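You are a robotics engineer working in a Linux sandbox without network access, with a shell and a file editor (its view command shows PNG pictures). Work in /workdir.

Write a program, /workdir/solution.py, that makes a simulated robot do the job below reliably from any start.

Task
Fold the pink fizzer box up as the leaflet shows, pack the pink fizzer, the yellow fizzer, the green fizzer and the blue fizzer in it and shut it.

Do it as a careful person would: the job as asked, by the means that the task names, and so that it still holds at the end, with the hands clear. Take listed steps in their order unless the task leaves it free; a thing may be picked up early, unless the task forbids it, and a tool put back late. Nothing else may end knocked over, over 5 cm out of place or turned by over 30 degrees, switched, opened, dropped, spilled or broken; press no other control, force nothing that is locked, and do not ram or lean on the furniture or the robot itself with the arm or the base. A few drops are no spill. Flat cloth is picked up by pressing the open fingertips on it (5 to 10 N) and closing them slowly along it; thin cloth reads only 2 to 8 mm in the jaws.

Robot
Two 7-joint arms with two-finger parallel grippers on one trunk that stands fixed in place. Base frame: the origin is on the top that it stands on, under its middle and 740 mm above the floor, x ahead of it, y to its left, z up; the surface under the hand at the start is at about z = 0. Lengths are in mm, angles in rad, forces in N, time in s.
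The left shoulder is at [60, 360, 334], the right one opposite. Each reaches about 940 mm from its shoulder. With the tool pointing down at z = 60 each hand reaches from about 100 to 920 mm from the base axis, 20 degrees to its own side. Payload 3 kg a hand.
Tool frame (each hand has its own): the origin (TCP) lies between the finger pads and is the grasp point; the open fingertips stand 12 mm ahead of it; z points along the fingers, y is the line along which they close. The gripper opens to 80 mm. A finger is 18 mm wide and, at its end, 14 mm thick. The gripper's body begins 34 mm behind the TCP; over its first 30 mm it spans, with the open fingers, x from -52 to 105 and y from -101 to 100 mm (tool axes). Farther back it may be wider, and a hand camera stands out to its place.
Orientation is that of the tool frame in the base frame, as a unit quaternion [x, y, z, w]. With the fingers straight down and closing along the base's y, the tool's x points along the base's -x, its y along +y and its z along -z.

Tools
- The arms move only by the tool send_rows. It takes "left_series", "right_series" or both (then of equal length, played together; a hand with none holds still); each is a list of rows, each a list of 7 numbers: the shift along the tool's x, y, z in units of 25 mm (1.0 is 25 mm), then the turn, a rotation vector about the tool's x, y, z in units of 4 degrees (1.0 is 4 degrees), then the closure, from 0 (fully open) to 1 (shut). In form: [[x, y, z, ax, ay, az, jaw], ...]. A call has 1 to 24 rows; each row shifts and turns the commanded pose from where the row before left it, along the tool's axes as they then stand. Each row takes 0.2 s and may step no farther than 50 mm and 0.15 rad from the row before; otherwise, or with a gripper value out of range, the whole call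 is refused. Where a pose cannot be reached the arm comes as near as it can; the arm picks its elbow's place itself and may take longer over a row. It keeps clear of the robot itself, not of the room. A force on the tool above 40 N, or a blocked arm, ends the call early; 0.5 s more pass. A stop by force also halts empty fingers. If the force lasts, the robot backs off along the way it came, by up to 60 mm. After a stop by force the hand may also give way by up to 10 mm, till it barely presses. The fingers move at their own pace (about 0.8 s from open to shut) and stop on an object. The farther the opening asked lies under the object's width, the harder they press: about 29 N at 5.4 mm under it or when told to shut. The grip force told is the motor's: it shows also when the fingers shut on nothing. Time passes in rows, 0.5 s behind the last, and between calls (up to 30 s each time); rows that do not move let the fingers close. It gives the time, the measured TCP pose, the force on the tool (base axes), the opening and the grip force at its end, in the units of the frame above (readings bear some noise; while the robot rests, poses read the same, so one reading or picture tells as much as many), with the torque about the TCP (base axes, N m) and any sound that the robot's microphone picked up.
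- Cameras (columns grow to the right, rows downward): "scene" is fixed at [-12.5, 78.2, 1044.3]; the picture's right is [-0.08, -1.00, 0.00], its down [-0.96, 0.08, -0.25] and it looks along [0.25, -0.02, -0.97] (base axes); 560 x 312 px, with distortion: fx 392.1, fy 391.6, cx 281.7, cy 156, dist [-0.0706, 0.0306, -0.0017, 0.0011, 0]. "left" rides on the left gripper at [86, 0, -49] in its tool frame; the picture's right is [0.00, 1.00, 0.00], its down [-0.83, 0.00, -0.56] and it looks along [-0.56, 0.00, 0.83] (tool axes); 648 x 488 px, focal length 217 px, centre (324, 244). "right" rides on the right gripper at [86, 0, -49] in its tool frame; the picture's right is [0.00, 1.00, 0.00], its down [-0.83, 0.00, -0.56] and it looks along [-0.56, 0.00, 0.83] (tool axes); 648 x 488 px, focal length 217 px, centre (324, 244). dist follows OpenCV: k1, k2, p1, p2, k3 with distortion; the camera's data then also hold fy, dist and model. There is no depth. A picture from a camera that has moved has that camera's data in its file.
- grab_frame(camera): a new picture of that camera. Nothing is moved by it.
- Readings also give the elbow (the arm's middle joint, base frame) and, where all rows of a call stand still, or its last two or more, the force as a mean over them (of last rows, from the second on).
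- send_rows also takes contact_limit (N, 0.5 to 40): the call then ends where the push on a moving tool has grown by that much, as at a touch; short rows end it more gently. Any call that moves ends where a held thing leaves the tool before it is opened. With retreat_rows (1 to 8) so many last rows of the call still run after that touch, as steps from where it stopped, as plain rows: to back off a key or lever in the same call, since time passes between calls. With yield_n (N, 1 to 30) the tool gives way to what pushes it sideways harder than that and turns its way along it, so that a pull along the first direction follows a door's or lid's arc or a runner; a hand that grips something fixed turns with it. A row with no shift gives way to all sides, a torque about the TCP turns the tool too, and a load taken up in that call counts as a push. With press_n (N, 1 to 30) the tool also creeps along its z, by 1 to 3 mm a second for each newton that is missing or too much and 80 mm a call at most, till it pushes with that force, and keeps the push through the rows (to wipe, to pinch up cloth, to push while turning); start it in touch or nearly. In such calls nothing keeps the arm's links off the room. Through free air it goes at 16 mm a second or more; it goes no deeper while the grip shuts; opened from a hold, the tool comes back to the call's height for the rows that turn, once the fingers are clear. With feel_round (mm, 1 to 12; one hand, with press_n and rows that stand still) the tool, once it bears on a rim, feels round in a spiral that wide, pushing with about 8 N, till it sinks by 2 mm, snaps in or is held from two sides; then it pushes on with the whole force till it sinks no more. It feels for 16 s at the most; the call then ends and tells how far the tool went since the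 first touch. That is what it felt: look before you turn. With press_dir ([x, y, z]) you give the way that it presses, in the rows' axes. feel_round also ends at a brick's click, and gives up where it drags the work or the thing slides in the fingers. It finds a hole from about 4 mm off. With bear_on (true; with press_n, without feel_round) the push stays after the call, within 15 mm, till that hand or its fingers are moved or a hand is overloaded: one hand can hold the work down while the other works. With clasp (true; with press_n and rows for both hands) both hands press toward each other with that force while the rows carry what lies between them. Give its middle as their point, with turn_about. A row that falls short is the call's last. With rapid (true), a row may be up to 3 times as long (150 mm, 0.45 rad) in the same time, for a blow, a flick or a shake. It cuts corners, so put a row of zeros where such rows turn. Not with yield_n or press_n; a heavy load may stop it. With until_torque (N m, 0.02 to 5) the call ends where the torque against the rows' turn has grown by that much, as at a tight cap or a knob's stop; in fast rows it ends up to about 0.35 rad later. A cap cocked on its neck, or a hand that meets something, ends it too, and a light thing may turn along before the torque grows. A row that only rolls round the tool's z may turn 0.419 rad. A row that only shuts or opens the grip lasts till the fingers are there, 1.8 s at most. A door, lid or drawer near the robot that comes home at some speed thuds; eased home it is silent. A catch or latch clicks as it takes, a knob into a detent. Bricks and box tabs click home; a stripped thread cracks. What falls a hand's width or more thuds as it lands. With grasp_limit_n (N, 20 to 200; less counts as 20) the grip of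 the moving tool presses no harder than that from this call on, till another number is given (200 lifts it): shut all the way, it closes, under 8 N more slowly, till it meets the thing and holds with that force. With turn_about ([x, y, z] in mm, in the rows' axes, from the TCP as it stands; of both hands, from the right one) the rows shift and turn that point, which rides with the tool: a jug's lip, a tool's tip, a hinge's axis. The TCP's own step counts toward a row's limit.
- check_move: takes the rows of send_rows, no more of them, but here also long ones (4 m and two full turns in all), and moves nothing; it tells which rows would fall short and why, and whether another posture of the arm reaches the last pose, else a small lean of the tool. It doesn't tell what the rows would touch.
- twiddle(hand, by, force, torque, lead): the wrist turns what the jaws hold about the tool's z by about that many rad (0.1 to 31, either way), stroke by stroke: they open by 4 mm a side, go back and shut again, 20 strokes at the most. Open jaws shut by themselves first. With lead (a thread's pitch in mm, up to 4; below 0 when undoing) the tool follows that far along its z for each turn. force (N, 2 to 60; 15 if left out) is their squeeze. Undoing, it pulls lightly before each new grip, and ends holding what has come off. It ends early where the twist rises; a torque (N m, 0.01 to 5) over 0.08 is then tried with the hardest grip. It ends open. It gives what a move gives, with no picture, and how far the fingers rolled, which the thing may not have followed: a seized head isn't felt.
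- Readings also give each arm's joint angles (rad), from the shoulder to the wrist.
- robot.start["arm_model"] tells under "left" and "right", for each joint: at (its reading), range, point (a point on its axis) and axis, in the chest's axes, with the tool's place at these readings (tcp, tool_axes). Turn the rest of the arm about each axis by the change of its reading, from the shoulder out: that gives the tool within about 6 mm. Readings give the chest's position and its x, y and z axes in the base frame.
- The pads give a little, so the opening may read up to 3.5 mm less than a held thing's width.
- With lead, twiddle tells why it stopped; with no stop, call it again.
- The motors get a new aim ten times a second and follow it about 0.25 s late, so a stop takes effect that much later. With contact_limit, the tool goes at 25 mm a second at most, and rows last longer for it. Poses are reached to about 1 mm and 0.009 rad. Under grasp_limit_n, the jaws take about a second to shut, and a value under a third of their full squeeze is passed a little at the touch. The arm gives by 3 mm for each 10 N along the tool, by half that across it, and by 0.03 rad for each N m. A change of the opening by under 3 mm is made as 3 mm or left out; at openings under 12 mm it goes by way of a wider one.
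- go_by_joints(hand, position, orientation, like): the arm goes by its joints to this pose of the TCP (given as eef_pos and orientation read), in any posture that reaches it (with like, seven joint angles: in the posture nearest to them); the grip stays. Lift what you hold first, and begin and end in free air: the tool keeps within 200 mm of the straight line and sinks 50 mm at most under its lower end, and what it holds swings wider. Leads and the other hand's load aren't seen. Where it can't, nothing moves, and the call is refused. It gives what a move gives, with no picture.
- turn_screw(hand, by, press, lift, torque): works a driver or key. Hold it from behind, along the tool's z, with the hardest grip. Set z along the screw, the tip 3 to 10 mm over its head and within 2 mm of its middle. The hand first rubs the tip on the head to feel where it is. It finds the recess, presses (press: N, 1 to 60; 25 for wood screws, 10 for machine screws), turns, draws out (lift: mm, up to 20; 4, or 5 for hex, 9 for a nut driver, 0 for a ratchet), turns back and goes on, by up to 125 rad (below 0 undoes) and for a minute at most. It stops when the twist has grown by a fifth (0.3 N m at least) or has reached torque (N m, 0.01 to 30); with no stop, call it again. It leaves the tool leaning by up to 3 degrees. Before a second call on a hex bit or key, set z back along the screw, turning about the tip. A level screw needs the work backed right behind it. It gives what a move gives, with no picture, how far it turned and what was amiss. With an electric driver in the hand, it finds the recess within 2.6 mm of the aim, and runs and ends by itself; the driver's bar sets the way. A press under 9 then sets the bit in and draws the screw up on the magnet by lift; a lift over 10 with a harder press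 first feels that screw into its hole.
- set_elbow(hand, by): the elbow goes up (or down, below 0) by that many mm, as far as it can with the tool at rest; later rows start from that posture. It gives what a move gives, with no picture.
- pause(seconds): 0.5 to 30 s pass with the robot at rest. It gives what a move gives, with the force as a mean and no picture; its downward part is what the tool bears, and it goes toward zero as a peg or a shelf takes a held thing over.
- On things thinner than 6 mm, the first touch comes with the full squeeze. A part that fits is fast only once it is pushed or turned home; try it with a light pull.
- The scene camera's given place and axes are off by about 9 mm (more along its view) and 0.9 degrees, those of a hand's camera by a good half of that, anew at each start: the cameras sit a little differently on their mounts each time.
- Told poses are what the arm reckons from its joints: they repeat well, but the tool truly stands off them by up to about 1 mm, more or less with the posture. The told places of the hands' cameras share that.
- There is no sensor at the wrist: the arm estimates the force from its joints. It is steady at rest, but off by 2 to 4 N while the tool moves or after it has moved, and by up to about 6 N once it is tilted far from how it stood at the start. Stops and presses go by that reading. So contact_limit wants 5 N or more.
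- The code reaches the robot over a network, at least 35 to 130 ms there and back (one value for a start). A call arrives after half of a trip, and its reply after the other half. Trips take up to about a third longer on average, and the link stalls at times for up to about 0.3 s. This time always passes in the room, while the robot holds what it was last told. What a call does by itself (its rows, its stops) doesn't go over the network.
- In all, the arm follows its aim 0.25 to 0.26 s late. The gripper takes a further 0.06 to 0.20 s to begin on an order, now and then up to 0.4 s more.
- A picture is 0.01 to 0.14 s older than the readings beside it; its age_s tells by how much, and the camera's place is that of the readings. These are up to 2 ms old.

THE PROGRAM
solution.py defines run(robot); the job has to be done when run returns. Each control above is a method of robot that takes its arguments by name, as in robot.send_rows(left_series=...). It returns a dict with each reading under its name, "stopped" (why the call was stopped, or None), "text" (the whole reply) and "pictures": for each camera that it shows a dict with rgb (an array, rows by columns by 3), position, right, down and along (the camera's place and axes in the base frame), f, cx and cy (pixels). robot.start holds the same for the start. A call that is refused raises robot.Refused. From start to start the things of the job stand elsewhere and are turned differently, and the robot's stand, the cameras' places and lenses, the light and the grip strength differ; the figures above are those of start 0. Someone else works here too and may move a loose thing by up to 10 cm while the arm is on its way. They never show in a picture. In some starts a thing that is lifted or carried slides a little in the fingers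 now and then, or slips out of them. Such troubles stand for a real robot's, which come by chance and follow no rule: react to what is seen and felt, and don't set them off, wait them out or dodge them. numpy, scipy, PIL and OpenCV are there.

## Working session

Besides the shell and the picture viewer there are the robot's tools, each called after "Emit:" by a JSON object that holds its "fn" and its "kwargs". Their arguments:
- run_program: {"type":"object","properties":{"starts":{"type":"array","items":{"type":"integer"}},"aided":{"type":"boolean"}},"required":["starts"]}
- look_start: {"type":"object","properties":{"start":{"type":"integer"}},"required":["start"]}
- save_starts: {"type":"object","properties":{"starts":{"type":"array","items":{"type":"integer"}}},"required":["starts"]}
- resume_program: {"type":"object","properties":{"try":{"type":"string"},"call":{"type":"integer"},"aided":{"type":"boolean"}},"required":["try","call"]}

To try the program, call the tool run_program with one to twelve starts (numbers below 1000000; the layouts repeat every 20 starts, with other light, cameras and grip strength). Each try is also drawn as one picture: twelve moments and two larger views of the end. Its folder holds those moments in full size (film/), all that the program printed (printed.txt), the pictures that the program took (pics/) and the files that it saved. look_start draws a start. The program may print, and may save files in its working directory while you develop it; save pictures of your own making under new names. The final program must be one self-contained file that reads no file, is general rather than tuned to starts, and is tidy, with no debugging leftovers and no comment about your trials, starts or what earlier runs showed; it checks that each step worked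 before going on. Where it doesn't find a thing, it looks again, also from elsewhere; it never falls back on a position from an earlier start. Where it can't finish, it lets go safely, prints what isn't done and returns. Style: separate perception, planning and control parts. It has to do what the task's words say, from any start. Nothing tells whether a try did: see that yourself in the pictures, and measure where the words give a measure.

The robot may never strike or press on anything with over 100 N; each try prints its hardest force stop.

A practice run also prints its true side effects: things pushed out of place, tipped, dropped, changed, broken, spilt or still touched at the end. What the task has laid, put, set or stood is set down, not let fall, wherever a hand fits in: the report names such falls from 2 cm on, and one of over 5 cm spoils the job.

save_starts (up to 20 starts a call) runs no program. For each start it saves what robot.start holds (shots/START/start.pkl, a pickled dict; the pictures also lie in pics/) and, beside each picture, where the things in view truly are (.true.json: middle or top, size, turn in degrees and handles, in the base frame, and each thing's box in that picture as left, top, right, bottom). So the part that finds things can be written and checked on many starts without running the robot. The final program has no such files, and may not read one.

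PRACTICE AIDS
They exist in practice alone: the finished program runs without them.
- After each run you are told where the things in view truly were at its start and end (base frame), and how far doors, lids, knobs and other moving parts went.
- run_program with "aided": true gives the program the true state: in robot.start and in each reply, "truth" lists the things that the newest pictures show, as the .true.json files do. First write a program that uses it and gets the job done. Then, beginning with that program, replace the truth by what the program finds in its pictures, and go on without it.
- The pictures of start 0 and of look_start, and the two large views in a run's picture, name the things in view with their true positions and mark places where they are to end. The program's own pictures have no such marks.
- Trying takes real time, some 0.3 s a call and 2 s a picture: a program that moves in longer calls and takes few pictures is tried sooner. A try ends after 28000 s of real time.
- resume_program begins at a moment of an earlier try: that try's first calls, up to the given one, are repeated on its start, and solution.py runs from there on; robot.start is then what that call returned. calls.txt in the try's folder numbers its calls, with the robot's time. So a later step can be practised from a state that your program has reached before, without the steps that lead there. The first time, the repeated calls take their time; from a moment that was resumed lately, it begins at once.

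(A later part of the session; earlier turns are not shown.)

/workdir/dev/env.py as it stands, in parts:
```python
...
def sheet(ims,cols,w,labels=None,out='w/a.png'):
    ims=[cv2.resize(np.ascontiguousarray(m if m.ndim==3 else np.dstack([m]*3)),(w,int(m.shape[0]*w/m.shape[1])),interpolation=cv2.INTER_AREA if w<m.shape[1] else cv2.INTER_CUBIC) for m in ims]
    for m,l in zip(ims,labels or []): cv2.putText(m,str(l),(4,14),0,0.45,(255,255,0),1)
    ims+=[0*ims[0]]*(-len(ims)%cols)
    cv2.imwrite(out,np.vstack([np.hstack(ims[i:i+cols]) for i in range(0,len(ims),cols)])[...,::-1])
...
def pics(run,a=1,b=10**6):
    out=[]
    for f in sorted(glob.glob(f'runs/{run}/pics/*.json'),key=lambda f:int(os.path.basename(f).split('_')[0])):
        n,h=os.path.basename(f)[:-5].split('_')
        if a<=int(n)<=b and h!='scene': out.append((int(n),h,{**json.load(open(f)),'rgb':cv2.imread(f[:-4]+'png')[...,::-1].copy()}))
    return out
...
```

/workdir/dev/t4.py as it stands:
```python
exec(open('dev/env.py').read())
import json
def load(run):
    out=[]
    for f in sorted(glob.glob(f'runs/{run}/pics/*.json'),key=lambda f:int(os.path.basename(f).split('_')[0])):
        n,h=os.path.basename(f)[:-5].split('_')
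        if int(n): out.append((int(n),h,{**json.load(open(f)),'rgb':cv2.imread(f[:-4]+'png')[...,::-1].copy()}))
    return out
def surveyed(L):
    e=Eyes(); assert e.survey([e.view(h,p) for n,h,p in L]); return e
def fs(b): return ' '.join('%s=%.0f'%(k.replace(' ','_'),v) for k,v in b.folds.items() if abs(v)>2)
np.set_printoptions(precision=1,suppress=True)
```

```bash
cd /workdir && cat > w/pk.py <<'E'
exec(open('dev/t4.py').read())
for run,out in (('128_start208','w/a.png'),('128_start201','w/b.png')):
    L=[x for x in pics(run) if x[1]=='left'][-20:]
    sheet([np.uint8((p['rgb']*1.3).clip(0,255)) for n,h,p in L],5,320,[f'{n}{h}' for n,h,p in L],out)
E
python3 w/pk.py
```

```text
(no output)
```

View /workdir/w/a.png

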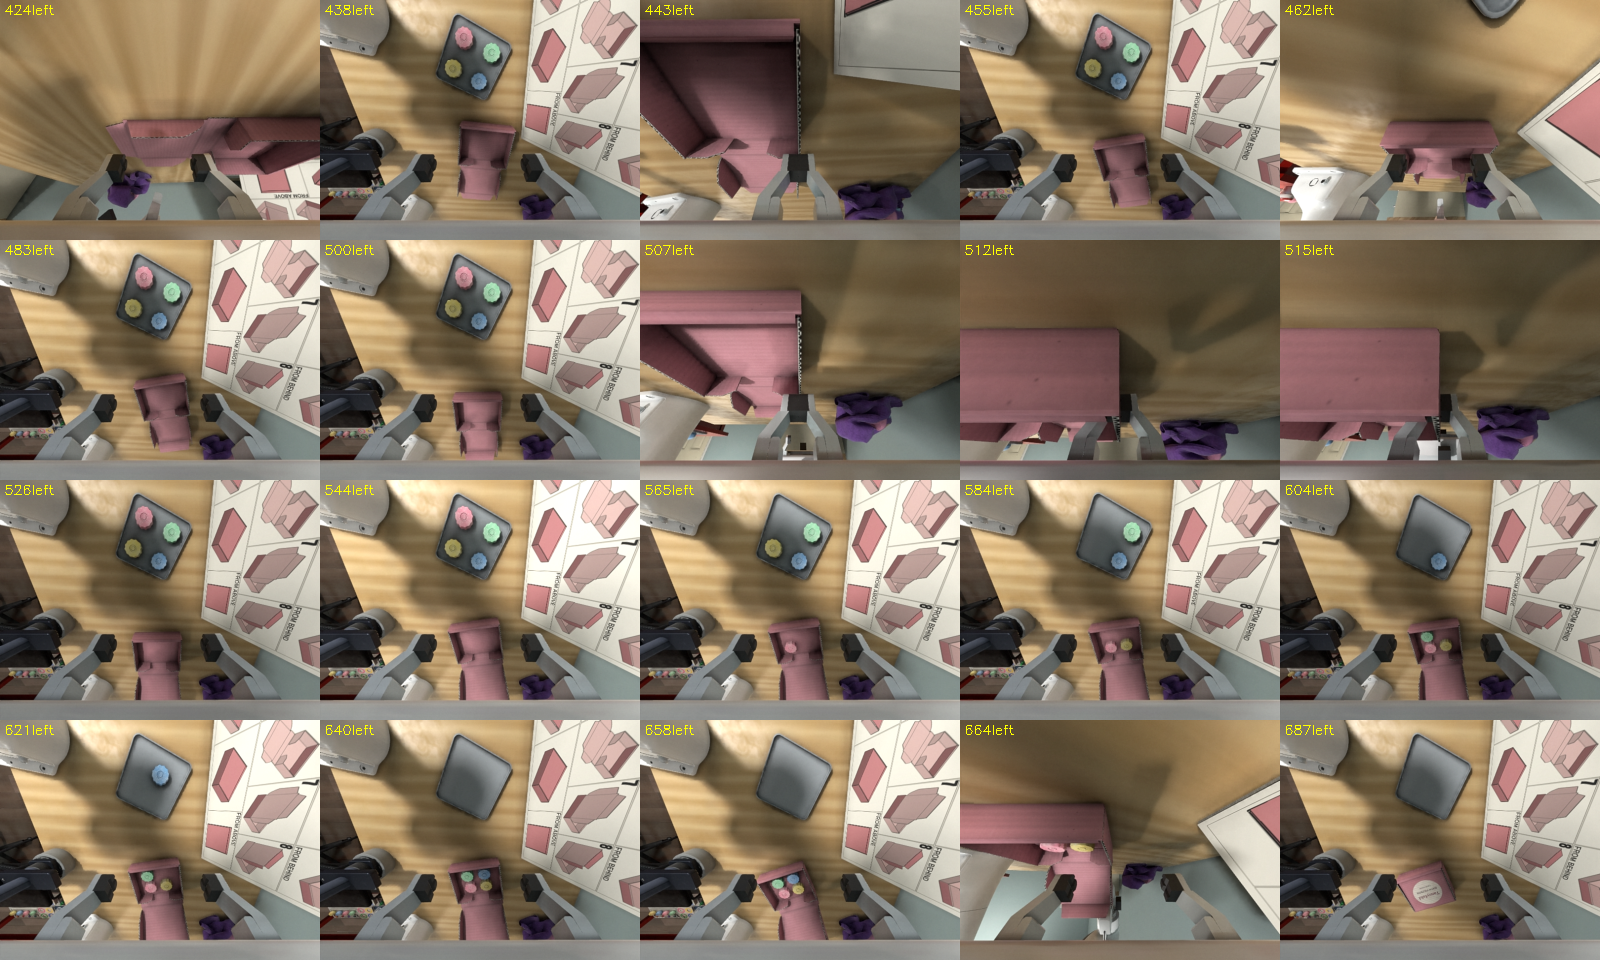

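View /workdir/w/b.png

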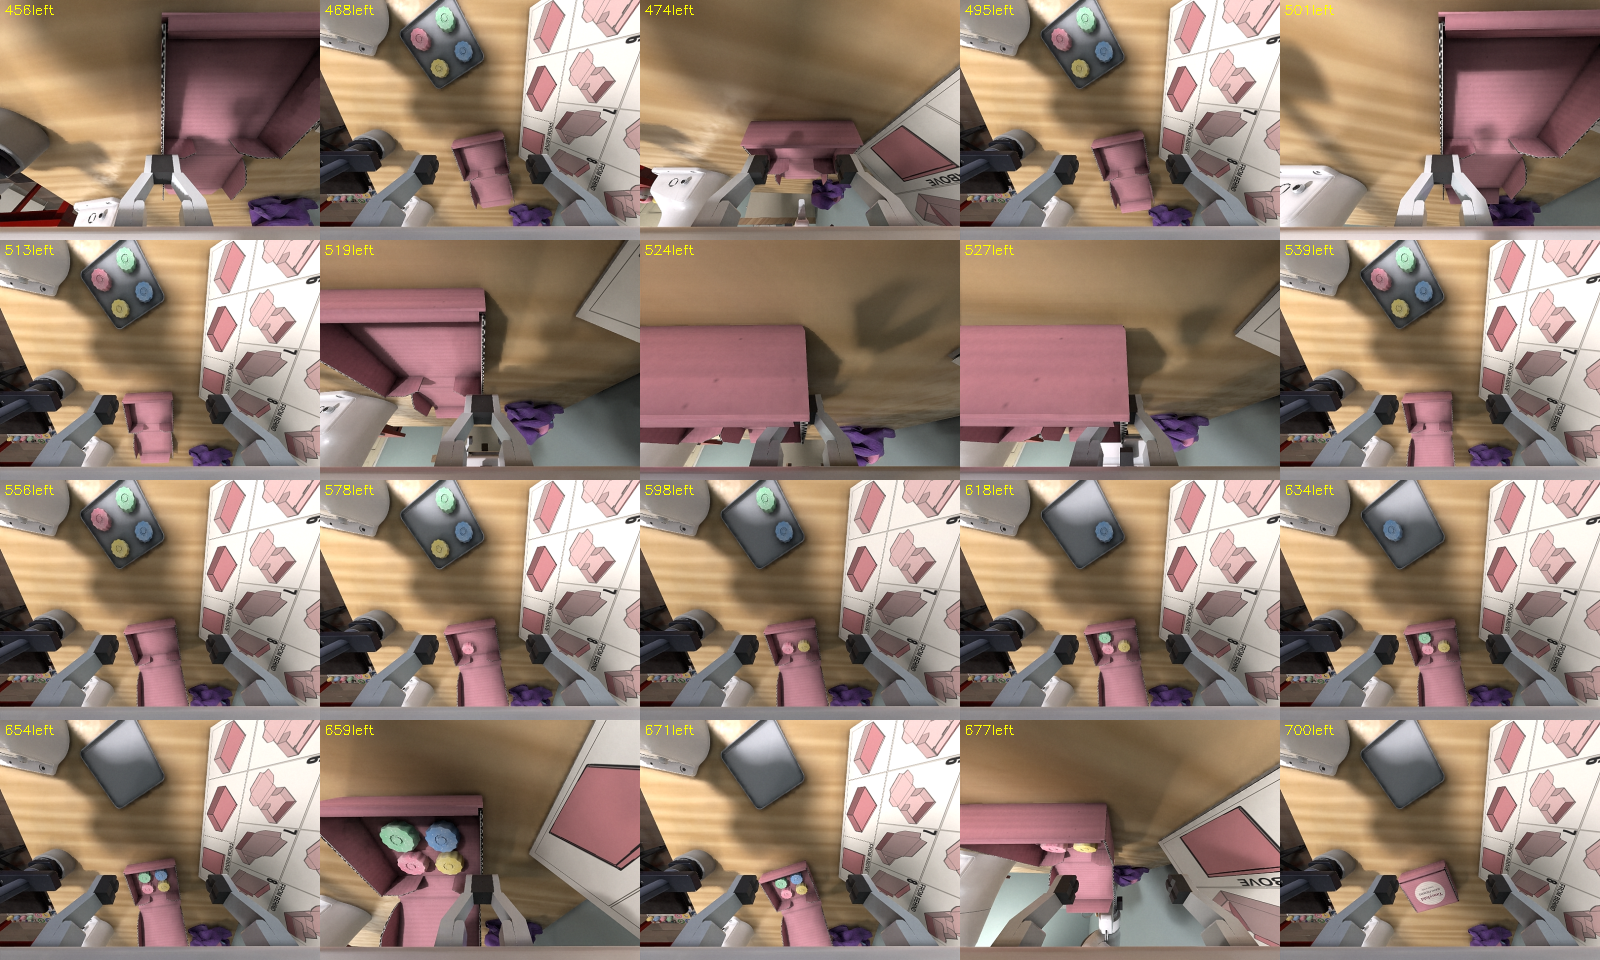

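```bash
cd /workdir && sh dev/fin && cp solution.py w/final_f.py && diff w/final_e.py w/final_f.py
```

```text
2256 lines; longest 118 []
unused ['run']
 local 1476 roles {'box'}
 local 1481 play {'box'}
 local 1528 roles {'box'}
 local 1532 play {'box'}
 local 1569 roles {'box'}
 local 1573 play {'box'}
 local 1781 roles {'box'}
 local 1786 play {'box'}
 local 1831 due {'tries'}
 local 2015 due {'tries'}
undefined {'trouble', 'halt', 'refusal'}
701c701
<     """Points of the tray's rim, or none."""
---
>     """Points of the tray's rim, or none. Less evidence will do after looks from many sides."""
707c707
<     return on_table(*place).apply(78 * edge + 11 * UP) if score > 0.8 else None
---
>     return on_table(*place).apply(78 * edge + 11 * UP) if score > (0.8 if len(views) < 10 else 0.7) else None
765c765,768
<         """Finds the flat blank, the cameras' mounts and all else. Tells whether that worked."""
---
>         """Finds the flat blank, the cameras' mounts and all else. Tells whether that worked.
> 
>         Which way round the blank lies shows only once the mounts are allowed for.
>         """
767,770c770,776
<         box = settled(views, guesses)[0].box
<         if agreement(views, box) < 0.4:
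<             return False
<         self.box, self.mounts = calibrate(views, box)
---
>         sureness = least = 0.8
>         for fit in settled(views, guesses):
>             box, mounts = calibrate(views, fit.box)
>             if agreement(views, box) > sureness:
>                 self.box, self.mounts, sureness = box, mounts, agreement(views, box)
>         for view in views:
>             view.camera = view.told @ self.mounts[view.hand]
772c778
<         if self.fixed is None or agreement(views, self.box) < 0.8 or not self.find_fizzers(views):
---
>         if sureness == least or self.fixed is None or not self.find_fizzers(views):
```

Emit:
{"fn": "run_program", "kwargs": {"starts": [203,204,207,209,210,212,214,220,221,225,235,238], "aided": false}}

```text
start 203: the program ran to its end; ended at 1357 s after 630 calls; force stops 0; side effects: none; picture: runs/129_start203/film.png
truly, at the start (base frame, mm): pink fizzer box middle [323.0, -66.0, 2.0], turned -164.0 degrees; pink fizzer middle [316.0, 192.0, 13.0], turned 63.0 degrees; pink fizzer box inside top [323.0, -68.0, 3.0], turned -164.0 degrees; yellow fizzer middle [350.0, 259.0, 13.0], turned 63.0 degrees; green fizzer middle [248.0, 226.0, 13.0], turned 63.0 degrees; blue fizzer middle [283.0, 294.0, 13.0], turned 63.0 degrees; fizzer box leaflet middle [591.0, 219.0, 133.0], turned -86.0 degrees; pink fizzer box left side middle [422.0, -38.0, 2.0], turned to 0.0 degrees (shut 90.0, open 0.0); pink fizzer box left front ear middle [394.0, 56.0, 2.0], turned to -0.0 degrees (shut 90.0, open 0.0); pink fizzer box left back ear middle [448.0, -129.0, 2.0], turned to 0.0 degrees (shut 90.0, open 0.0); pink fizzer box front wall middle [296.0, 25.0, 2.0], turned to -0.0 degrees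 (shut 90.0, open 0.0); pink fizzer box wall top middle [289.0, 49.0, 2.0], turned to -0.0 degrees (shut 90.0, open 0.0); pink fizzer box left lid wing middle [465.0, -222.0, 2.0], turned to 0.0 degrees (shut 90.0, open 0.0); pink fizzer box inner wall middle [282.0, 73.0, 2.0], turned to 0.0 degrees (shut 90.0, open 0.0); pink fizzer box back wall middle [349.0, -158.0, 2.0], turned to -0.0 degrees (shut 90.0, open 0.0); fizzer tray middle [299.0, 243.0, 6.0], turned 63.0 degrees
truly, at the end (base frame, mm): pink fizzer box inside top [330.0, -81.0, 3.0], turned -171.0 degrees; pink fizzer box back wall middle [342.0, -152.0, 23.0], turned to 90.0 degrees (shut 90.0, open 0.0); pink fizzer box wall top middle [318.0, -9.0, 45.0], turned to 87.5 degrees (shut 90.0, open 0.0); pink fizzer box lid middle [331.0, -84.0, 41.0], turned to 92.7 degrees (shut 90.0, open 0.0); pink fizzer box front wall middle [318.0, -6.0, 23.0], turned to 89.3 degrees (shut 90.0, open 0.0); pink fizzer box inner wall middle [319.0, -13.0, 24.0], turned to 91.5 degrees (shut 90.0, open 0.0); pink fizzer box left side middle [410.0, -66.0, 23.0], turned to 89.6 degrees (shut 90.0, open 0.0); fizzer tray middle [299.0, 243.0, 6.0], turned 63.0 degrees; pink fizzer box right lid wing middle [254.0, -95.0, 25.0], turned to 87.5 degrees (shut 90.0, open 0.0); fizzer box leaflet middle [591.0, 219.0, 133.0], turned -86.0 degrees; pink fizzer box right side middle [249.0, -93.0, 23.0], turned to 89.4 degrees (shut 90.0, open 0.0); purple t-shirt middle [626.0, -372.0, 31.0], its own corners (two of the hem, then the upper outer ends) [[594.0, -383.0, 9.0], [620.0, -390.0, 1.0], [684.0, -458.0, 1.0], [599.0, -272.0, 2.0]], the middle of its top edge [670.0, -355.0, 2.0], 21% lying open
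truly, parts that move: pink fizzer box left side turns from 90 (shut) to 0 (open) degrees: 0 at the start, 0 to 139.2 on the way, 89.6 at the end; pink fizzer box left front ear turns from 90 (shut) to 0 (open) degrees: -0 at the start, -6.7 to 145.6 on the way, 89.5 at the end; pink fizzer box left back ear turns from 90 (shut) to 0 (open) degrees: 0 at the start, -6.8 to 151.1 on the way, 89.9 at the end; pink fizzer box front wall turns from 90 (shut) to 0 (open) degrees: -0 at the start, -0.1 to 91 on the way, 89.3 at the end; pink fizzer box wall top turns from 90 (shut) to 0 (open) degrees: -0 at the start, -0 to 98.4 on the way, 87.5 at the end; pink fizzer box left lid wing turns from 90 (shut) to 0 (open) degrees: 0 at the start, 0 to 143.1 on the way, 87.5 at the end; pink fizzer box inner wall turns from 90 (shut) to 0 (open) degrees: 0 at the start, 0 to 108.7 on the way, 91.5 at the end; pink fizzer box back wall turns from 90 (shut) to 0 (open) degrees: -0 at the start, -1.8 to 90.6 on the way, 90 at the end
The box is folded, packed and shut.

start 204: the program ran to its end; ended at 1203 s after 594 calls; force stops 1, the hardest at 40 N; side effects: none; picture: runs/129_start204/film.png
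truly, at the start (base frame, mm): pink fizzer box middle [332.0, -112.0, 2.0], turned 158.0 degrees; pink fizzer middle [304.0, 299.0, 13.0], turned -144.0 degrees; pink fizzer box inside top [331.0, -113.0, 3.0], turned 158.0 degrees; yellow fizzer middle [242.0, 255.0, 13.0], turned -144.0 degrees; green fizzer middle [348.0, 237.0, 13.0], turned -144.0 degrees; blue fizzer middle [286.0, 193.0, 13.0], turned -144.0 degrees; fizzer box leaflet middle [571.0, 227.0, 133.0], turned -84.0 degrees; pink fizzer box left front ear middle [464.0, -60.0, 2.0], turned to -0.0 degrees (shut 90.0, open 0.0); pink fizzer box left side middle [427.0, -151.0, 2.0], turned to 0.0 degrees (shut 90.0, open 0.0); pink fizzer box inner wall middle [387.0, 23.0, 2.0], turned to 0.0 degrees (shut 90.0, open 0.0); pink fizzer box wall top middle [378.0, 0.0, 2.0], turned to -0.0 degrees (shut 90.0, open 0.0); pink fizzer box front wall middle [368.0, -23.0, 2.0], turned to -0.0 degrees (shut 90.0, open 0.0); pink fizzer box left back ear middle [391.0, -239.0, 2.0], turned to 0.0 degrees (shut 90.0, open 0.0); fizzer tray middle [295.0, 246.0, 6.0], turned -144.0 degrees; pink fizzer box right front ear middle [274.0, 18.0, 2.0], turned to -0.0 degrees (shut 90.0, open 0.0); purple t-shirt middle [626.0, -372.0, 31.0], its own corners (two of the hem, then the upper outer ends) [[594.0, -383.0, 9.0], [620.0, -390.0, 1.0], [684.0, -458.0, 1.0], [599.0, -272.0, 2.0]], the middle of its top edge [670.0, -355.0, 2.0], 21% lying open
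truly, at the end (base frame, mm): pink fizzer box inside top [327.0, -76.0, 3.0], turned -166.0 degrees; pink fizzer box back wall middle [345.0, -147.0, 23.0], turned to 89.0 degrees (shut 90.0, open 0.0); pink fizzer box wall top middle [309.0, -6.0, 45.0], turned to 87.7 degrees (shut 90.0, open 0.0); pink fizzer box lid middle [328.0, -80.0, 42.0], turned to 93.4 degrees (shut 90.0, open 0.0); pink fizzer box front wall middle [309.0, -3.0, 23.0], turned to 89.3 degrees (shut 90.0, open 0.0); pink fizzer box inner wall middle [310.0, -10.0, 24.0], turned to 91.3 degrees (shut 90.0, open 0.0); pink fizzer box left lid wing middle [403.0, -59.0, 25.0], turned to 87.5 degrees (shut 90.0, open 0.0); pink fizzer box left side middle [406.0, -55.0, 23.0], turned to 89.6 degrees (shut 90.0, open 0.0); fizzer tray middle [295.0, 246.0, 6.0], turned -144.0 degrees; fizzer box leaflet middle [571.0, 227.0, 133.0], turned -84.0 degrees; pink fizzer box right lid wing middle [254.0, -97.0, 25.0], turned to 92.8 degrees (shut 90.0, open 0.0); pink fizzer box right side middle [248.0, -95.0, 23.0], turned to 89.4 degrees (shut 90.0, open 0.0); purple t-shirt middle [626.0, -372.0, 30.0], its own corners (two of the hem, then the upper outer ends) [[594.0, -383.0, 9.0], [620.0, -390.0, 1.0], [684.0, -458.0, 1.0], [599.0, -272.0, 2.0]], the middle of its top edge [670.0, -355.0, 2.0], 21% lying open
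truly, parts that move: pink fizzer box left front ear turns from 90 (shut) to 0 (open) degrees: -0 at the start, -11 to 144.9 on the way, 89.5 at the end; pink fizzer box left side turns from 90 (shut) to 0 (open) degrees: 0 at the start, 0 to 141.4 on the way, 89.6 at the end; pink fizzer box inner wall turns from 90 (shut) to 0 (open) degrees: 0 at the start, 0 to 107.6 on the way, 91.3 at the end; pink fizzer box wall top turns from 90 (shut) to 0 (open) degrees: -0 at the start, -0 to 98.5 on the way, 87.7 at the end; pink fizzer box front wall turns from 90 (shut) to 0 (open) degrees: -0 at the start, -0.1 to 90.8 on the way, 89.3 at the end; pink fizzer box left back ear turns from 90 (shut) to 0 (open) degrees: 0 at the start, -11.3 to 151.8 on the way, 90.2 at the end; pink fizzer box right front ear turns from 90 (shut) to 0 (open) degrees: -0 at the start, -1.1 to 143.5 on the way, 89.6 at the end; pink fizzer box left lid wing turns from 90 (shut) to 0 (open) degrees: 0 at the start, 0 to 145.6 on the way, 87.5 at the end
While folding the right side up: stopped in row 3 (left hand): the force on the tool passed its limit at 40 N (the readings are from after the stop); the commanded pose is now the measured one
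The box is folded, packed and shut.

start 207: the program ran to its end; ended at 1257 s after 663 calls; force stops 0; side effects: none; picture: runs/129_start207/film.png
truly, at the start (base frame, mm): pink fizzer box middle [337.0, -164.0, 2.0], turned 172.0 degrees; pink fizzer middle [327.0, 349.0, 13.0], turned -83.0 degrees; pink fizzer box inside top [336.0, -165.0, 3.0], turned 172.0 degrees; yellow fizzer middle [336.0, 273.0, 13.0], turned -83.0 degrees; green fizzer middle [402.0, 358.0, 13.0], turned -83.0 degrees; blue fizzer middle [411.0, 282.0, 13.0], turned -83.0 degrees; pink fizzer box left front ear middle [452.0, -81.0, 2.0], turned to -0.0 degrees (shut 90.0, open 0.0); pink fizzer box left side middle [439.0, -178.0, 2.0], turned to 0.0 degrees (shut 90.0, open 0.0); fizzer box leaflet middle [572.0, 154.0, 133.0], turned -90.0 degrees; pink fizzer box front wall middle [350.0, -69.0, 2.0], turned to -0.0 degrees (shut 90.0, open 0.0); pink fizzer box wall top middle [353.0, -44.0, 2.0], turned to -0.0 degrees (shut 90.0, open 0.0); pink fizzer box inner wall middle [356.0, -20.0, 2.0], turned to 0.0 degrees (shut 90.0, open 0.0); pink fizzer box left back ear middle [426.0, -272.0, 2.0], turned to 0.0 degrees (shut 90.0, open 0.0); fizzer tray middle [369.0, 315.0, 6.0], turned -83.0 degrees; pink fizzer box back wall middle [324.0, -259.0, 2.0], turned to -0.0 degrees (shut 90.0, open 0.0); purple t-shirt middle [576.0, -422.0, 31.0], its own corners (two of the hem, then the upper outer ends) [[544.0, -433.0, 9.0], [570.0, -440.0, 1.0], [634.0, -508.0, 1.0], [549.0, -322.0, 2.0]], the middle of its top edge [620.0, -405.0, 2.0], 21% lying open
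truly, at the end (base frame, mm): pink fizzer box inside top [298.0, -91.0, 3.0], turned -169.0 degrees; pink fizzer box back wall middle [312.0, -163.0, 23.0], turned to 87.1 degrees (shut 90.0, open 0.0); pink fizzer box lid middle [299.0, -97.0, 43.0], turned to 93.8 degrees (shut 90.0, open 0.0); pink fizzer box wall top middle [283.0, -20.0, 45.0], turned to 85.0 degrees (shut 90.0, open 0.0); pink fizzer box left lid wing middle [374.0, -79.0, 27.0], turned to 87.9 degrees (shut 90.0, open 0.0); pink fizzer box left side middle [377.0, -73.0, 23.0], turned to 89.7 degrees (shut 90.0, open 0.0); fizzer box leaflet middle [572.0, 154.0, 133.0], turned -90.0 degrees; pink fizzer box front wall middle [282.0, -17.0, 23.0], turned to 89.3 degrees (shut 90.0, open 0.0); pink fizzer box inner wall middle [284.0, -24.0, 24.0], turned to 94.0 degrees (shut 90.0, open 0.0); pink fizzer box lid flap middle [285.0, -28.0, 25.0], turned to 85.7 degrees (shut 90.0, open 0.0); pink fizzer box right lid wing middle [222.0, -110.0, 27.0], turned to 89.0 degrees (shut 90.0, open 0.0); pink fizzer box right side middle [217.0, -106.0, 23.0], turned to 89.6 degrees (shut 90.0, open 0.0); fizzer tray middle [369.0, 316.0, 6.0], turned -83.0 degrees; purple t-shirt middle [574.0, -419.0, 29.0], its own corners (two of the hem, then the upper outer ends) [[544.0, -433.0, 8.0], [570.0, -440.0, 1.0], [634.0, -508.0, 1.0], [549.0, -322.0, 2.0]], the middle of its top edge [620.0, -405.0, 2.0], 22% lying open
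truly, parts that move: pink fizzer box left front ear turns from 90 (shut) to 0 (open) degrees: -0 at the start, -6.7 to 144.1 on the way, 89.5 at the end; pink fizzer box left side turns from 90 (shut) to 0 (open) degrees: 0 at the start, 0 to 139.3 on the way, 89.7 at the end; pink fizzer box front wall turns from 90 (shut) to 0 (open) degrees: -0 at the start, -0.1 to 91.3 on the way, 89.3 at the end; pink fizzer box wall top turns from 90 (shut) to 0 (open) degrees: -0 at the start, -0 to 97.6 on the way, 85 at the end; pink fizzer box inner wall turns from 90 (shut) to 0 (open) degrees: 0 at the start, 0 to 108.2 on the way, 94 at the end; pink fizzer box left back ear turns from 90 (shut) to 0 (open) degrees: 0 at the start, -6.8 to 148.2 on the way, 89.3 at the end; pink fizzer box back wall turns from 90 (shut) to 0 (open) degrees: -0 at the start, -1.4 to 90.6 on the way, 87.1 at the end; pink fizzer box left lid wing turns from 90 (shut) to 0 (open) degrees: 0 at the start, 0 to 148.4 on the way, 87.9 at the end
The box is folded, packed and shut.

start 209: the program ran to its end; ended at 1384 s after 703 calls; force stops 0; side effects: none; picture: runs/129_start209/film.png
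truly, at the start (base frame, mm): pink fizzer box middle [286.0, -79.0, 2.0], turned 140.0 degrees; pink fizzer middle [256.0, 281.0, 13.0], turned -2.0 degrees; pink fizzer box inside top [285.0, -80.0, 3.0], turned 140.0 degrees; yellow fizzer middle [332.0, 278.0, 13.0], turned -2.0 degrees; green fizzer middle [259.0, 357.0, 13.0], turned -2.0 degrees; blue fizzer middle [335.0, 354.0, 13.0], turned -2.0 degrees; fizzer box leaflet middle [534.0, 269.0, 133.0], turned -84.0 degrees; fizzer tray middle [296.0, 318.0, 6.0], turned -2.0 degrees; pink fizzer box left front ear middle [428.0, -70.0, 2.0], turned to -0.0 degrees (shut 90.0, open 0.0); pink fizzer box inner wall middle [380.0, 33.0, 2.0], turned to 0.0 degrees (shut 90.0, open 0.0); pink fizzer box wall top middle [364.0, 14.0, 2.0], turned to -0.0 degrees (shut 90.0, open 0.0); pink fizzer box front wall middle [348.0, -5.0, 2.0], turned to -0.0 degrees (shut 90.0, open 0.0); pink fizzer box left side middle [365.0, -145.0, 2.0], turned to 0.0 degrees (shut 90.0, open 0.0); pink fizzer box right front ear middle [271.0, 63.0, 2.0], turned to -0.0 degrees (shut 90.0, open 0.0)
truly, at the end (base frame, mm): pink fizzer box inside top [306.0, -91.0, 3.0], turned -162.0 degrees; pink fizzer box back wall middle [328.0, -159.0, 23.0], turned to 90.0 degrees (shut 90.0, open 0.0); pink fizzer box lid middle [307.0, -94.0, 41.0], turned to 92.7 degrees (shut 90.0, open 0.0); pink fizzer box wall top middle [283.0, -21.0, 45.0], turned to 84.0 degrees (shut 90.0, open 0.0); pink fizzer box left lid wing middle [380.0, -68.0, 25.0], turned to 88.2 degrees (shut 90.0, open 0.0); pink fizzer box left side middle [383.0, -64.0, 23.0], turned to 89.5 degrees (shut 90.0, open 0.0); pink fizzer box front wall middle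 [282.0, -18.0, 23.0], turned to 89.3 degrees (shut 90.0, open 0.0); fizzer box leaflet middle [534.0, 269.0, 133.0], turned -84.0 degrees; pink fizzer box inner wall middle [284.0, -25.0, 24.0], turned to 95.0 degrees (shut 90.0, open 0.0); pink fizzer box right side middle [228.0, -114.0, 23.0], turned to 89.4 degrees (shut 90.0, open 0.0); fizzer tray middle [297.0, 317.0, 6.0], turned -2.0 degrees; purple t-shirt middle [623.0, -366.0, 28.0], its own corners (two of the hem, then the upper outer ends) [[594.0, -382.0, 7.0], [620.0, -389.0, 1.0], [684.0, -458.0, 1.0], [599.0, -272.0, 2.0]], the middle of its top edge [669.0, -355.0, 2.0], 22% lying open
truly, parts that move: pink fizzer box left front ear turns from 90 (shut) to 0 (open) degrees: -0 at the start, -8.2 to 144.3 on the way, 89.5 at the end; pink fizzer box inner wall turns from 90 (shut) to 0 (open) degrees: 0 at the start, 0 to 107.7 on the way, 95 at the end; pink fizzer box wall top turns from 90 (shut) to 0 (open) degrees: -0 at the start, -0 to 97.2 on the way, 84 at the end; pink fizzer box front wall turns from 90 (shut) to 0 (open) degrees: -0 at the start, -0 to 91 on the way, 89.3 at the end; pink fizzer box left side turns from 90 (shut) to 0 (open) degrees: 0 at the start, 0 to 140.1 on the way, 89.5 at the end; pink fizzer box right front ear turns from 90 (shut) to 0 (open) degrees: -0 at the start, -0 to 144.3 on the way, 90.4 at the end; pink fizzer box left lid wing turns from 90 (shut) to 0 (open) degrees: 0 at the start, 0 to 148.7 on the way, 88.2 at the end; pink fizzer box left back ear turns from 90 (shut) to 0 (open) degrees: 0 at the start, -8.5 to 151.4 on the way, 89.7 at the end
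The box is folded, packed and shut.

start 210: the program ran to its end; ended at 1268 s after 642 calls; force stops 0; side effects: none; picture: runs/129_start210/film.png
truly, at the start (base frame, mm): pink fizzer box middle [318.0, -70.0, 2.0], turned -134.0 degrees; pink fizzer middle [304.0, 262.0, 13.0], turned -67.0 degrees; pink fizzer box inside top [319.0, -72.0, 3.0], turned -134.0 degrees; yellow fizzer middle [334.0, 192.0, 13.0], turned -67.0 degrees; green fizzer middle [373.0, 292.0, 13.0], turned -67.0 degrees; blue fizzer middle [403.0, 222.0, 13.0], turned -67.0 degrees; fizzer box leaflet middle [604.0, 176.0, 133.0], turned -90.0 degrees; pink fizzer box left lid wing middle [518.0, -136.0, 2.0], turned to 0.0 degrees (shut 90.0, open 0.0); fizzer tray middle [354.0, 242.0, 6.0], turned -67.0 degrees; pink fizzer box left back ear middle [458.0, -63.0, 2.0], turned to 0.0 degrees (shut 90.0, open 0.0); pink fizzer box lid middle [451.0, -201.0, 2.0], turned to 0.0 degrees (shut 90.0, open 0.0); pink fizzer box lid flap middle [513.0, -261.0, 2.0], turned to 0.0 degrees (shut 90.0, open 0.0); pink fizzer box back wall middle [387.0, -137.0, 2.0], turned to -0.0 degrees (shut 90.0, open 0.0); pink fizzer box left side middle [390.0, 3.0, 2.0], turned to 0.0 degrees (shut 90.0, open 0.0); pink fizzer box right lid wing middle [388.0, -269.0, 2.0], turned to 0.0 degrees (shut 90.0, open 0.0); pink fizzer box right back ear middle [314.0, -210.0, 2.0], turned to 0.0 degrees (shut 90.0, open 0.0)
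truly, at the end (base frame, mm): pink fizzer box inside top [325.0, -80.0, 3.0], turned -174.0 degrees; pink fizzer box back wall middle [333.0, -153.0, 23.0], turned to 87.1 degrees (shut 90.0, open 0.0); pink fizzer box wall top middle [317.0, -8.0, 45.0], turned to 89.3 degrees (shut 90.0, open 0.0); pink fizzer box lid middle [326.0, -85.0, 44.0], turned to 93.4 degrees (shut 90.0, open 0.0); pink fizzer box front wall middle [317.0, -4.0, 23.0], turned to 89.3 degrees (shut 90.0, open 0.0); pink fizzer box lid flap middle [318.0, -16.0, 26.0], turned to 86.1 degrees (shut 90.0, open 0.0); pink fizzer box inner wall middle [318.0, -12.0, 23.0], turned to 89.8 degrees (shut 90.0, open 0.0); pink fizzer box left side middle [406.0, -70.0, 23.0], turned to 89.7 degrees (shut 90.0, open 0.0); fizzer tray middle [355.0, 243.0, 6.0], turned -66.0 degrees; pink fizzer box right lid wing middle [249.0, -91.0, 28.0], turned to 90.0 degrees (shut 90.0, open 0.0); fizzer box leaflet middle [604.0, 176.0, 133.0], turned -90.0 degrees; pink fizzer box right side middle [244.0, -87.0, 23.0], turned to 89.4 degrees (shut 90.0, open 0.0); purple t-shirt middle [623.0, -420.0, 28.0], its own corners (two of the hem, then the upper outer ends) [[594.0, -433.0, 7.0], [620.0, -440.0, 1.0], [684.0, -508.0, 1.0], [599.0, -322.0, 2.0]], the middle of its top edge [669.0, -405.0, 2.0], 22% lying open
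truly, parts that move: pink fizzer box left lid wing turns from 90 (shut) to 0 (open) degrees: 0 at the start, 0 to 150.1 on the way, 89 at the end; pink fizzer box left back ear turns from 90 (shut) to 0 (open) degrees: 0 at the start, -7.3 to 152.2 on the way, 89.3 at the end; pink fizzer box lid turns from 90 (shut) to 0 (open) degrees: 0 at the start, -0.1 to 93.4 on the way, 93.4 at the end; pink fizzer box lid flap turns from 90 (shut) to 0 (open) degrees: 0 at the start, 0 to 120.4 on the way, 86.1 at the end; pink fizzer box back wall turns from 90 (shut) to 0 (open) degrees: -0 at the start, -1.7 to 90.6 on the way, 87.1 at the end; pink fizzer box left side turns from 90 (shut) to 0 (open) degrees: 0 at the start, 0 to 139.6 on the way, 89.7 at the end; pink fizzer box right lid wing turns from 90 (shut) to 0 (open) degrees: 0 at the start, 0 to 151.9 on the way, 90 at the end; pink fizzer box right back ear turns from 90 (shut) to 0 (open) degrees: 0 at the start, 0 to 148.9 on the way, 89.3 at the end
The box is folded, packed and shut.

start 212: the program ran to its end; ended at 1405 s after 714 calls; force stops 0; side effects: none; picture: runs/129_start212/film.png
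truly, at the start (base frame, mm): pink fizzer box middle [292.0, -33.0, 2.0], turned 167.0 degrees; pink fizzer middle [373.0, 300.0, 13.0], turned 137.0 degrees; pink fizzer box inside top [291.0, -35.0, 3.0], turned 167.0 degrees; yellow fizzer middle [317.0, 352.0, 13.0], turned 137.0 degrees; green fizzer middle [321.0, 244.0, 13.0], turned 137.0 degrees; blue fizzer middle [265.0, 296.0, 13.0], turned 137.0 degrees; pink fizzer box left front ear middle [414.0, 40.0, 2.0], turned to -0.0 degrees (shut 90.0, open 0.0); fizzer box leaflet middle [560.0, 285.0, 133.0], turned -86.0 degrees; pink fizzer box left side middle [392.0, -56.0, 2.0], turned to 0.0 degrees (shut 90.0, open 0.0); pink fizzer box wall top middle [319.0, 85.0, 2.0], turned to -0.0 degrees (shut 90.0, open 0.0); pink fizzer box front wall middle [313.0, 60.0, 2.0], turned to -0.0 degrees (shut 90.0, open 0.0); pink fizzer box inner wall middle [324.0, 109.0, 2.0], turned to 0.0 degrees (shut 90.0, open 0.0); pink fizzer box left back ear middle [371.0, -148.0, 2.0], turned to 0.0 degrees (shut 90.0, open 0.0); fizzer tray middle [319.0, 298.0, 6.0], turned 137.0 degrees; pink fizzer box back wall middle [270.0, -126.0, 2.0], turned to -0.0 degrees (shut 90.0, open 0.0); purple t-shirt middle [576.0, -322.0, 31.0], its own corners (two of the hem, then the upper outer ends) [[544.0, -333.0, 9.0], [570.0, -340.0, 1.0], [634.0, -408.0, 1.0], [549.0, -222.0, 2.0]], the middle of its top edge [620.0, -305.0, 2.0], 21% lying open
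truly, at the end (base frame, mm): pink fizzer box inside top [308.0, -87.0, 3.0], turned -160.0 degrees; pink fizzer box back wall middle [333.0, -156.0, 23.0], turned to 87.0 degrees (shut 90.0, open 0.0); pink fizzer box lid middle [310.0, -92.0, 45.0], turned to 92.8 degrees (shut 90.0, open 0.0); pink fizzer box wall top middle [284.0, -18.0, 45.0], turned to 87.6 degrees (shut 90.0, open 0.0); pink fizzer box left lid wing middle [381.0, -64.0, 28.0], turned to 91.6 degrees (shut 90.0, open 0.0); pink fizzer box front wall middle [283.0, -15.0, 23.0], turned to 89.3 degrees (shut 90.0, open 0.0); pink fizzer box lid flap middle [287.0, -26.0, 28.0], turned to 86.6 degrees (shut 90.0, open 0.0); pink fizzer box left side middle [385.0, -58.0, 23.0], turned to 89.5 degrees (shut 90.0, open 0.0); pink fizzer box inner wall middle [285.0, -22.0, 24.0], turned to 91.5 degrees (shut 90.0, open 0.0); purple t-shirt middle [575.0, -322.0, 30.0], its own corners (two of the hem, then the upper outer ends) [[544.0, -333.0, 9.0], [570.0, -340.0, 1.0], [634.0, -408.0, 1.0], [549.0, -222.0, 2.0]], the middle of its top edge [620.0, -305.0, 2.0], 21% lying open; pink fizzer box right side middle [231.0, -113.0, 23.0], turned to 89.4 degrees (shut 90.0, open 0.0); fizzer tray middle [319.0, 298.0, 6.0], turned 137.0 degrees; fizzer box leaflet middle [560.0, 285.0, 133.0], turned -86.0 degrees
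truly, parts that move: pink fizzer box left front ear turns from 90 (shut) to 0 (open) degrees: -0 at the start, -10.5 to 145.2 on the way, 89.5 at the end; pink fizzer box left side turns from 90 (shut) to 0 (open) degrees: 0 at the start, 0 to 141.2 on the way, 89.5 at the end; pink fizzer box wall top turns from 90 (shut) to 0 (open) degrees: -0 at the start, -0 to 98.2 on the way, 87.6 at the end; pink fizzer box front wall turns from 90 (shut) to 0 (open) degrees: -0 at the start, -0.1 to 91.2 on the way, 89.3 at the end; pink fizzer box inner wall turns from 90 (shut) to 0 (open) degrees: 0 at the start, 0 to 109.2 on the way, 91.5 at the end; pink fizzer box left back ear turns from 90 (shut) to 0 (open) degrees: 0 at the start, -10.9 to 147.7 on the way, 89.3 at the end; pink fizzer box back wall turns from 90 (shut) to 0 (open) degrees: -0 at the start, -1.3 to 90.6 on the way, 87 at the end; pink fizzer box left lid wing turns from 90 (shut) to 0 (open) degrees: 0 at the start, -0.1 to 154.1 on the way, 91.6 at the end
The box is folded, packed and shut.

start 214: the program ran to its end; ended at 1338 s after 663 calls; force stops 0; side effects: none; picture: runs/129_start214/film.png
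truly, at the start (base frame, mm): pink fizzer box middle [400.0, -108.0, 2.0], turned 119.0 degrees; pink fizzer middle [334.0, 297.0, 13.0], turned 165.0 degrees; pink fizzer box inside top [398.0, -108.0, 3.0], turned 119.0 degrees; yellow fizzer middle [261.0, 316.0, 13.0], turned 165.0 degrees; green fizzer middle [315.0, 224.0, 13.0], turned 165.0 degrees; blue fizzer middle [242.0, 243.0, 13.0], turned 165.0 degrees; pink fizzer box front wall middle [484.0, -61.0, 2.0], turned to -0.0 degrees (shut 90.0, open 0.0); pink fizzer box wall top middle [505.0, -49.0, 2.0], turned to -0.0 degrees (shut 90.0, open 0.0); pink fizzer box inner wall middle [527.0, -37.0, 2.0], turned to 0.0 degrees (shut 90.0, open 0.0); pink fizzer box left front ear middle [535.0, -150.0, 2.0], turned to -0.0 degrees (shut 90.0, open 0.0); pink fizzer box left side middle [450.0, -198.0, 2.0], turned to 0.0 degrees (shut 90.0, open 0.0); pink fizzer box right front ear middle [436.0, 30.0, 2.0], turned to -0.0 degrees (shut 90.0, open 0.0); pink fizzer box right side middle [350.0, -17.0, 2.0], turned to 0.0 degrees (shut 90.0, open 0.0); pink fizzer box back wall middle [316.0, -154.0, 2.0], turned to -0.0 degrees (shut 90.0, open 0.0); pink fizzer box left back ear middle [366.0, -244.0, 2.0], turned to 0.0 degrees (shut 90.0, open 0.0); fizzer box leaflet middle [573.0, 259.0, 133.0], turned -95.0 degrees
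truly, at the end (base frame, mm): pink fizzer box inside top [307.0, -87.0, 3.0], turned -161.0 degrees; pink fizzer box back wall middle [330.0, -155.0, 23.0], turned to 89.8 degrees (shut 90.0, open 0.0); pink fizzer box wall top middle [283.0, -18.0, 45.0], turned to 87.0 degrees (shut 90.0, open 0.0); pink fizzer box lid middle [308.0, -90.0, 41.0], turned to 92.9 degrees (shut 90.0, open 0.0); pink fizzer box left lid wing middle [379.0, -64.0, 25.0], turned to 92.9 degrees (shut 90.0, open 0.0); pink fizzer box front wall middle [282.0, -15.0, 23.0], turned to 89.3 degrees (shut 90.0, open 0.0); pink fizzer box left side middle [383.0, -59.0, 23.0], turned to 89.7 degrees (shut 90.0, open 0.0); pink fizzer box inner wall middle [284.0, -22.0, 24.0], turned to 92.1 degrees (shut 90.0, open 0.0); fizzer tray middle [288.0, 270.0, 6.0], turned 165.0 degrees; fizzer box leaflet middle [573.0, 259.0, 133.0], turned -95.0 degrees; pink fizzer box right side middle [229.0, -112.0, 23.0], turned to 89.4 degrees (shut 90.0, open 0.0); purple t-shirt middle [625.0, -371.0, 30.0], its own corners (two of the hem, then the upper outer ends) [[594.0, -383.0, 8.0], [620.0, -390.0, 1.0], [684.0, -458.0, 1.0], [599.0, -272.0, 2.0]], the middle of its top edge [670.0, -355.0, 2.0], 21% lying open
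truly, parts that move: pink fizzer box front wall turns from 90 (shut) to 0 (open) degrees: -0 at the start, -0 to 91.1 on the way, 89.3 at the end; pink fizzer box wall top turns from 90 (shut) to 0 (open) degrees: -0 at the start, -0.1 to 98 on the way, 87 at the end; pink fizzer box inner wall turns from 90 (shut) to 0 (open) degrees: 0 at the start, 0 to 105.9 on the way, 92.1 at the end; pink fizzer box left front ear turns from 90 (shut) to 0 (open) degrees: -0 at the start, -13 to 144.8 on the way, 89.5 at the end; pink fizzer box left side turns from 90 (shut) to 0 (open) degrees: 0 at the start, -0.1 to 142.4 on the way, 89.7 at the end; pink fizzer box right front ear turns from 90 (shut) to 0 (open) degrees: -0 at the start, -4.1 to 144.5 on the way, 89.7 at the end; pink fizzer box right side turns from 90 (shut) to 0 (open) degrees: 0 at the start, 0 to 137.5 on the way, 89.4 at the end; pink fizzer box back wall turns from 90 (shut) to 0 (open) degrees: -0 at the start, -1.7 to 90.6 on the way, 89.8 at the end
The box is folded, packed and shut.

start 220: the program ran to its end; ended at 1398 s after 706 calls; force stops 0; side effects: none; picture: runs/129_start220/film.png
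truly, at the start (base frame, mm): pink fizzer box middle [265.0, -109.0, 2.0], turned 48.0 degrees; pink fizzer middle [311.0, 288.0, 13.0], turned 170.0 degrees; pink fizzer box inside top [264.0, -108.0, 3.0], turned 48.0 degrees; yellow fizzer middle [236.0, 302.0, 13.0], turned 170.0 degrees; green fizzer middle [298.0, 214.0, 13.0], turned 170.0 degrees; blue fizzer middle [223.0, 227.0, 13.0], turned 170.0 degrees; fizzer box leaflet middle [563.0, 171.0, 133.0], turned -86.0 degrees; pink fizzer box right front ear middle [407.0, -98.0, 2.0], turned to -0.0 degrees (shut 90.0, open 0.0); pink fizzer box right side middle [334.0, -32.0, 2.0], turned to 0.0 degrees (shut 90.0, open 0.0); pink fizzer box right back ear middle [263.0, 31.0, 2.0], turned to 0.0 degrees (shut 90.0, open 0.0); pink fizzer box front wall middle [336.0, -173.0, 2.0], turned to -0.0 degrees (shut 90.0, open 0.0); pink fizzer box wall top middle [355.0, -190.0, 2.0], turned to -0.0 degrees (shut 90.0, open 0.0); pink fizzer box inner wall middle [373.0, -206.0, 2.0], turned to 0.0 degrees (shut 90.0, open 0.0); fizzer tray middle [267.0, 258.0, 6.0], turned 170.0 degrees; pink fizzer box back wall middle [194.0, -45.0, 2.0], turned to -0.0 degrees (shut 90.0, open 0.0)
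truly, at the end (base frame, mm): pink fizzer box inside top [298.0, -87.0, 3.0], turned -170.0 degrees; pink fizzer box back wall middle [311.0, -159.0, 23.0], turned to 87.0 degrees (shut 90.0, open 0.0); pink fizzer box wall top middle [286.0, -15.0, 45.0], turned to 86.4 degrees (shut 90.0, open 0.0); pink fizzer box lid middle [299.0, -92.0, 45.0], turned to 92.6 degrees (shut 90.0, open 0.0); pink fizzer box left lid wing middle [375.0, -76.0, 29.0], turned to 90.0 degrees (shut 90.0, open 0.0); fizzer box leaflet middle [563.0, 171.0, 133.0], turned -86.0 degrees; pink fizzer box left side middle [378.0, -71.0, 23.0], turned to 89.5 degrees (shut 90.0, open 0.0); pink fizzer box front wall middle [285.0, -12.0, 23.0], turned to 89.3 degrees (shut 90.0, open 0.0); pink fizzer box lid flap middle [287.0, -24.0, 28.0], turned to 86.7 degrees (shut 90.0, open 0.0); pink fizzer box inner wall middle [286.0, -19.0, 24.0], turned to 92.6 degrees (shut 90.0, open 0.0); fizzer tray middle [267.0, 258.0, 6.0], turned 170.0 degrees; pink fizzer box right lid wing middle [223.0, -103.0, 29.0], turned to 89.4 degrees (shut 90.0, open 0.0); pink fizzer box right side middle [218.0, -100.0, 23.0], turned to 89.4 degrees (shut 90.0, open 0.0); purple t-shirt middle [573.0, -417.0, 27.0], its own corners (two of the hem, then the upper outer ends) [[545.0, -433.0, 7.0], [570.0, -439.0, 1.0], [634.0, -508.0, 1.0], [549.0, -322.0, 2.0]], the middle of its top edge [619.0, -405.0, 2.0], 22% lying open
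truly, parts that move: pink fizzer box right front ear turns from 90 (shut) to 0 (open) degrees: -0 at the start, -0.5 to 144.3 on the way, 89.6 at the end; pink fizzer box right side turns from 90 (shut) to 0 (open) degrees: 0 at the start, 0 to 134.7 on the way, 89.4 at the end; pink fizzer box right back ear turns from 90 (shut) to 0 (open) degrees: 0 at the start, -0.6 to 149.3 on the way, 89.3 at the end; pink fizzer box front wall turns from 90 (shut) to 0 (open) degrees: -0 at the start, -0.1 to 90.8 on the way, 89.3 at the end; pink fizzer box wall top turns from 90 (shut) to 0 (open) degrees: -0 at the start, -0.1 to 98.3 on the way, 86.4 at the end; pink fizzer box inner wall turns from 90 (shut) to 0 (open) degrees: 0 at the start, 0 to 109.7 on the way, 92.6 at the end; pink fizzer box back wall turns from 90 (shut) to 0 (open) degrees: -0 at the start, -1.6 to 90.6 on the way, 87 at the end; pink fizzer box left front ear turns from 90 (shut) to 0 (open) degrees: -0 at the start, -11.5 to 143.3 on the way, 89.5 at the end
While folding the left side up: left hand out of reach, approached as far as the arm can: row 3 (row 3: the arm would meet the robot's body; short by 6.0 mm and 0.0 rad)
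While packing the blue fizzer: the fingers did not get down beside the blue fizzer
The box is folded, packed and shut.

start 221: the program ran to its end; ended at 1331 s after 664 calls; force stops 0; side effects: none; picture: runs/129_start221/film.png
truly, at the start (base frame, mm): pink fizzer box middle [313.0, -117.0, 2.0], turned 25.0 degrees; pink fizzer middle [204.0, 296.0, 13.0], turned -60.0 degrees; pink fizzer box inside top [313.0, -116.0, 3.0], turned 25.0 degrees; yellow fizzer middle [242.0, 231.0, 13.0], turned -60.0 degrees; green fizzer middle [269.0, 335.0, 13.0], turned -60.0 degrees; blue fizzer middle [308.0, 269.0, 13.0], turned -60.0 degrees; fizzer box leaflet middle [572.0, 153.0, 133.0], turned -87.0 degrees; pink fizzer box right back ear middle [366.0, 13.0, 2.0], turned to 0.0 degrees (shut 90.0, open 0.0); pink fizzer box right side middle [407.0, -73.0, 2.0], turned to 0.0 degrees (shut 90.0, open 0.0); pink fizzer box right lid wing middle [316.0, 94.0, 2.0], turned to 0.0 degrees (shut 90.0, open 0.0); pink fizzer box right front ear middle [448.0, -161.0, 2.0], turned to -0.0 degrees (shut 90.0, open 0.0); pink fizzer box back wall middle [272.0, -31.0, 2.0], turned to -0.0 degrees (shut 90.0, open 0.0); fizzer tray middle [256.0, 283.0, 6.0], turned -60.0 degrees; pink fizzer box lid middle [233.0, 51.0, 2.0], turned to 0.0 degrees (shut 90.0, open 0.0); pink fizzer box front wall middle [355.0, -204.0, 2.0], turned to -0.0 degrees (shut 90.0, open 0.0); pink fizzer box lid flap middle [197.0, 129.0, 2.0], turned to 0.0 degrees (shut 90.0, open 0.0)
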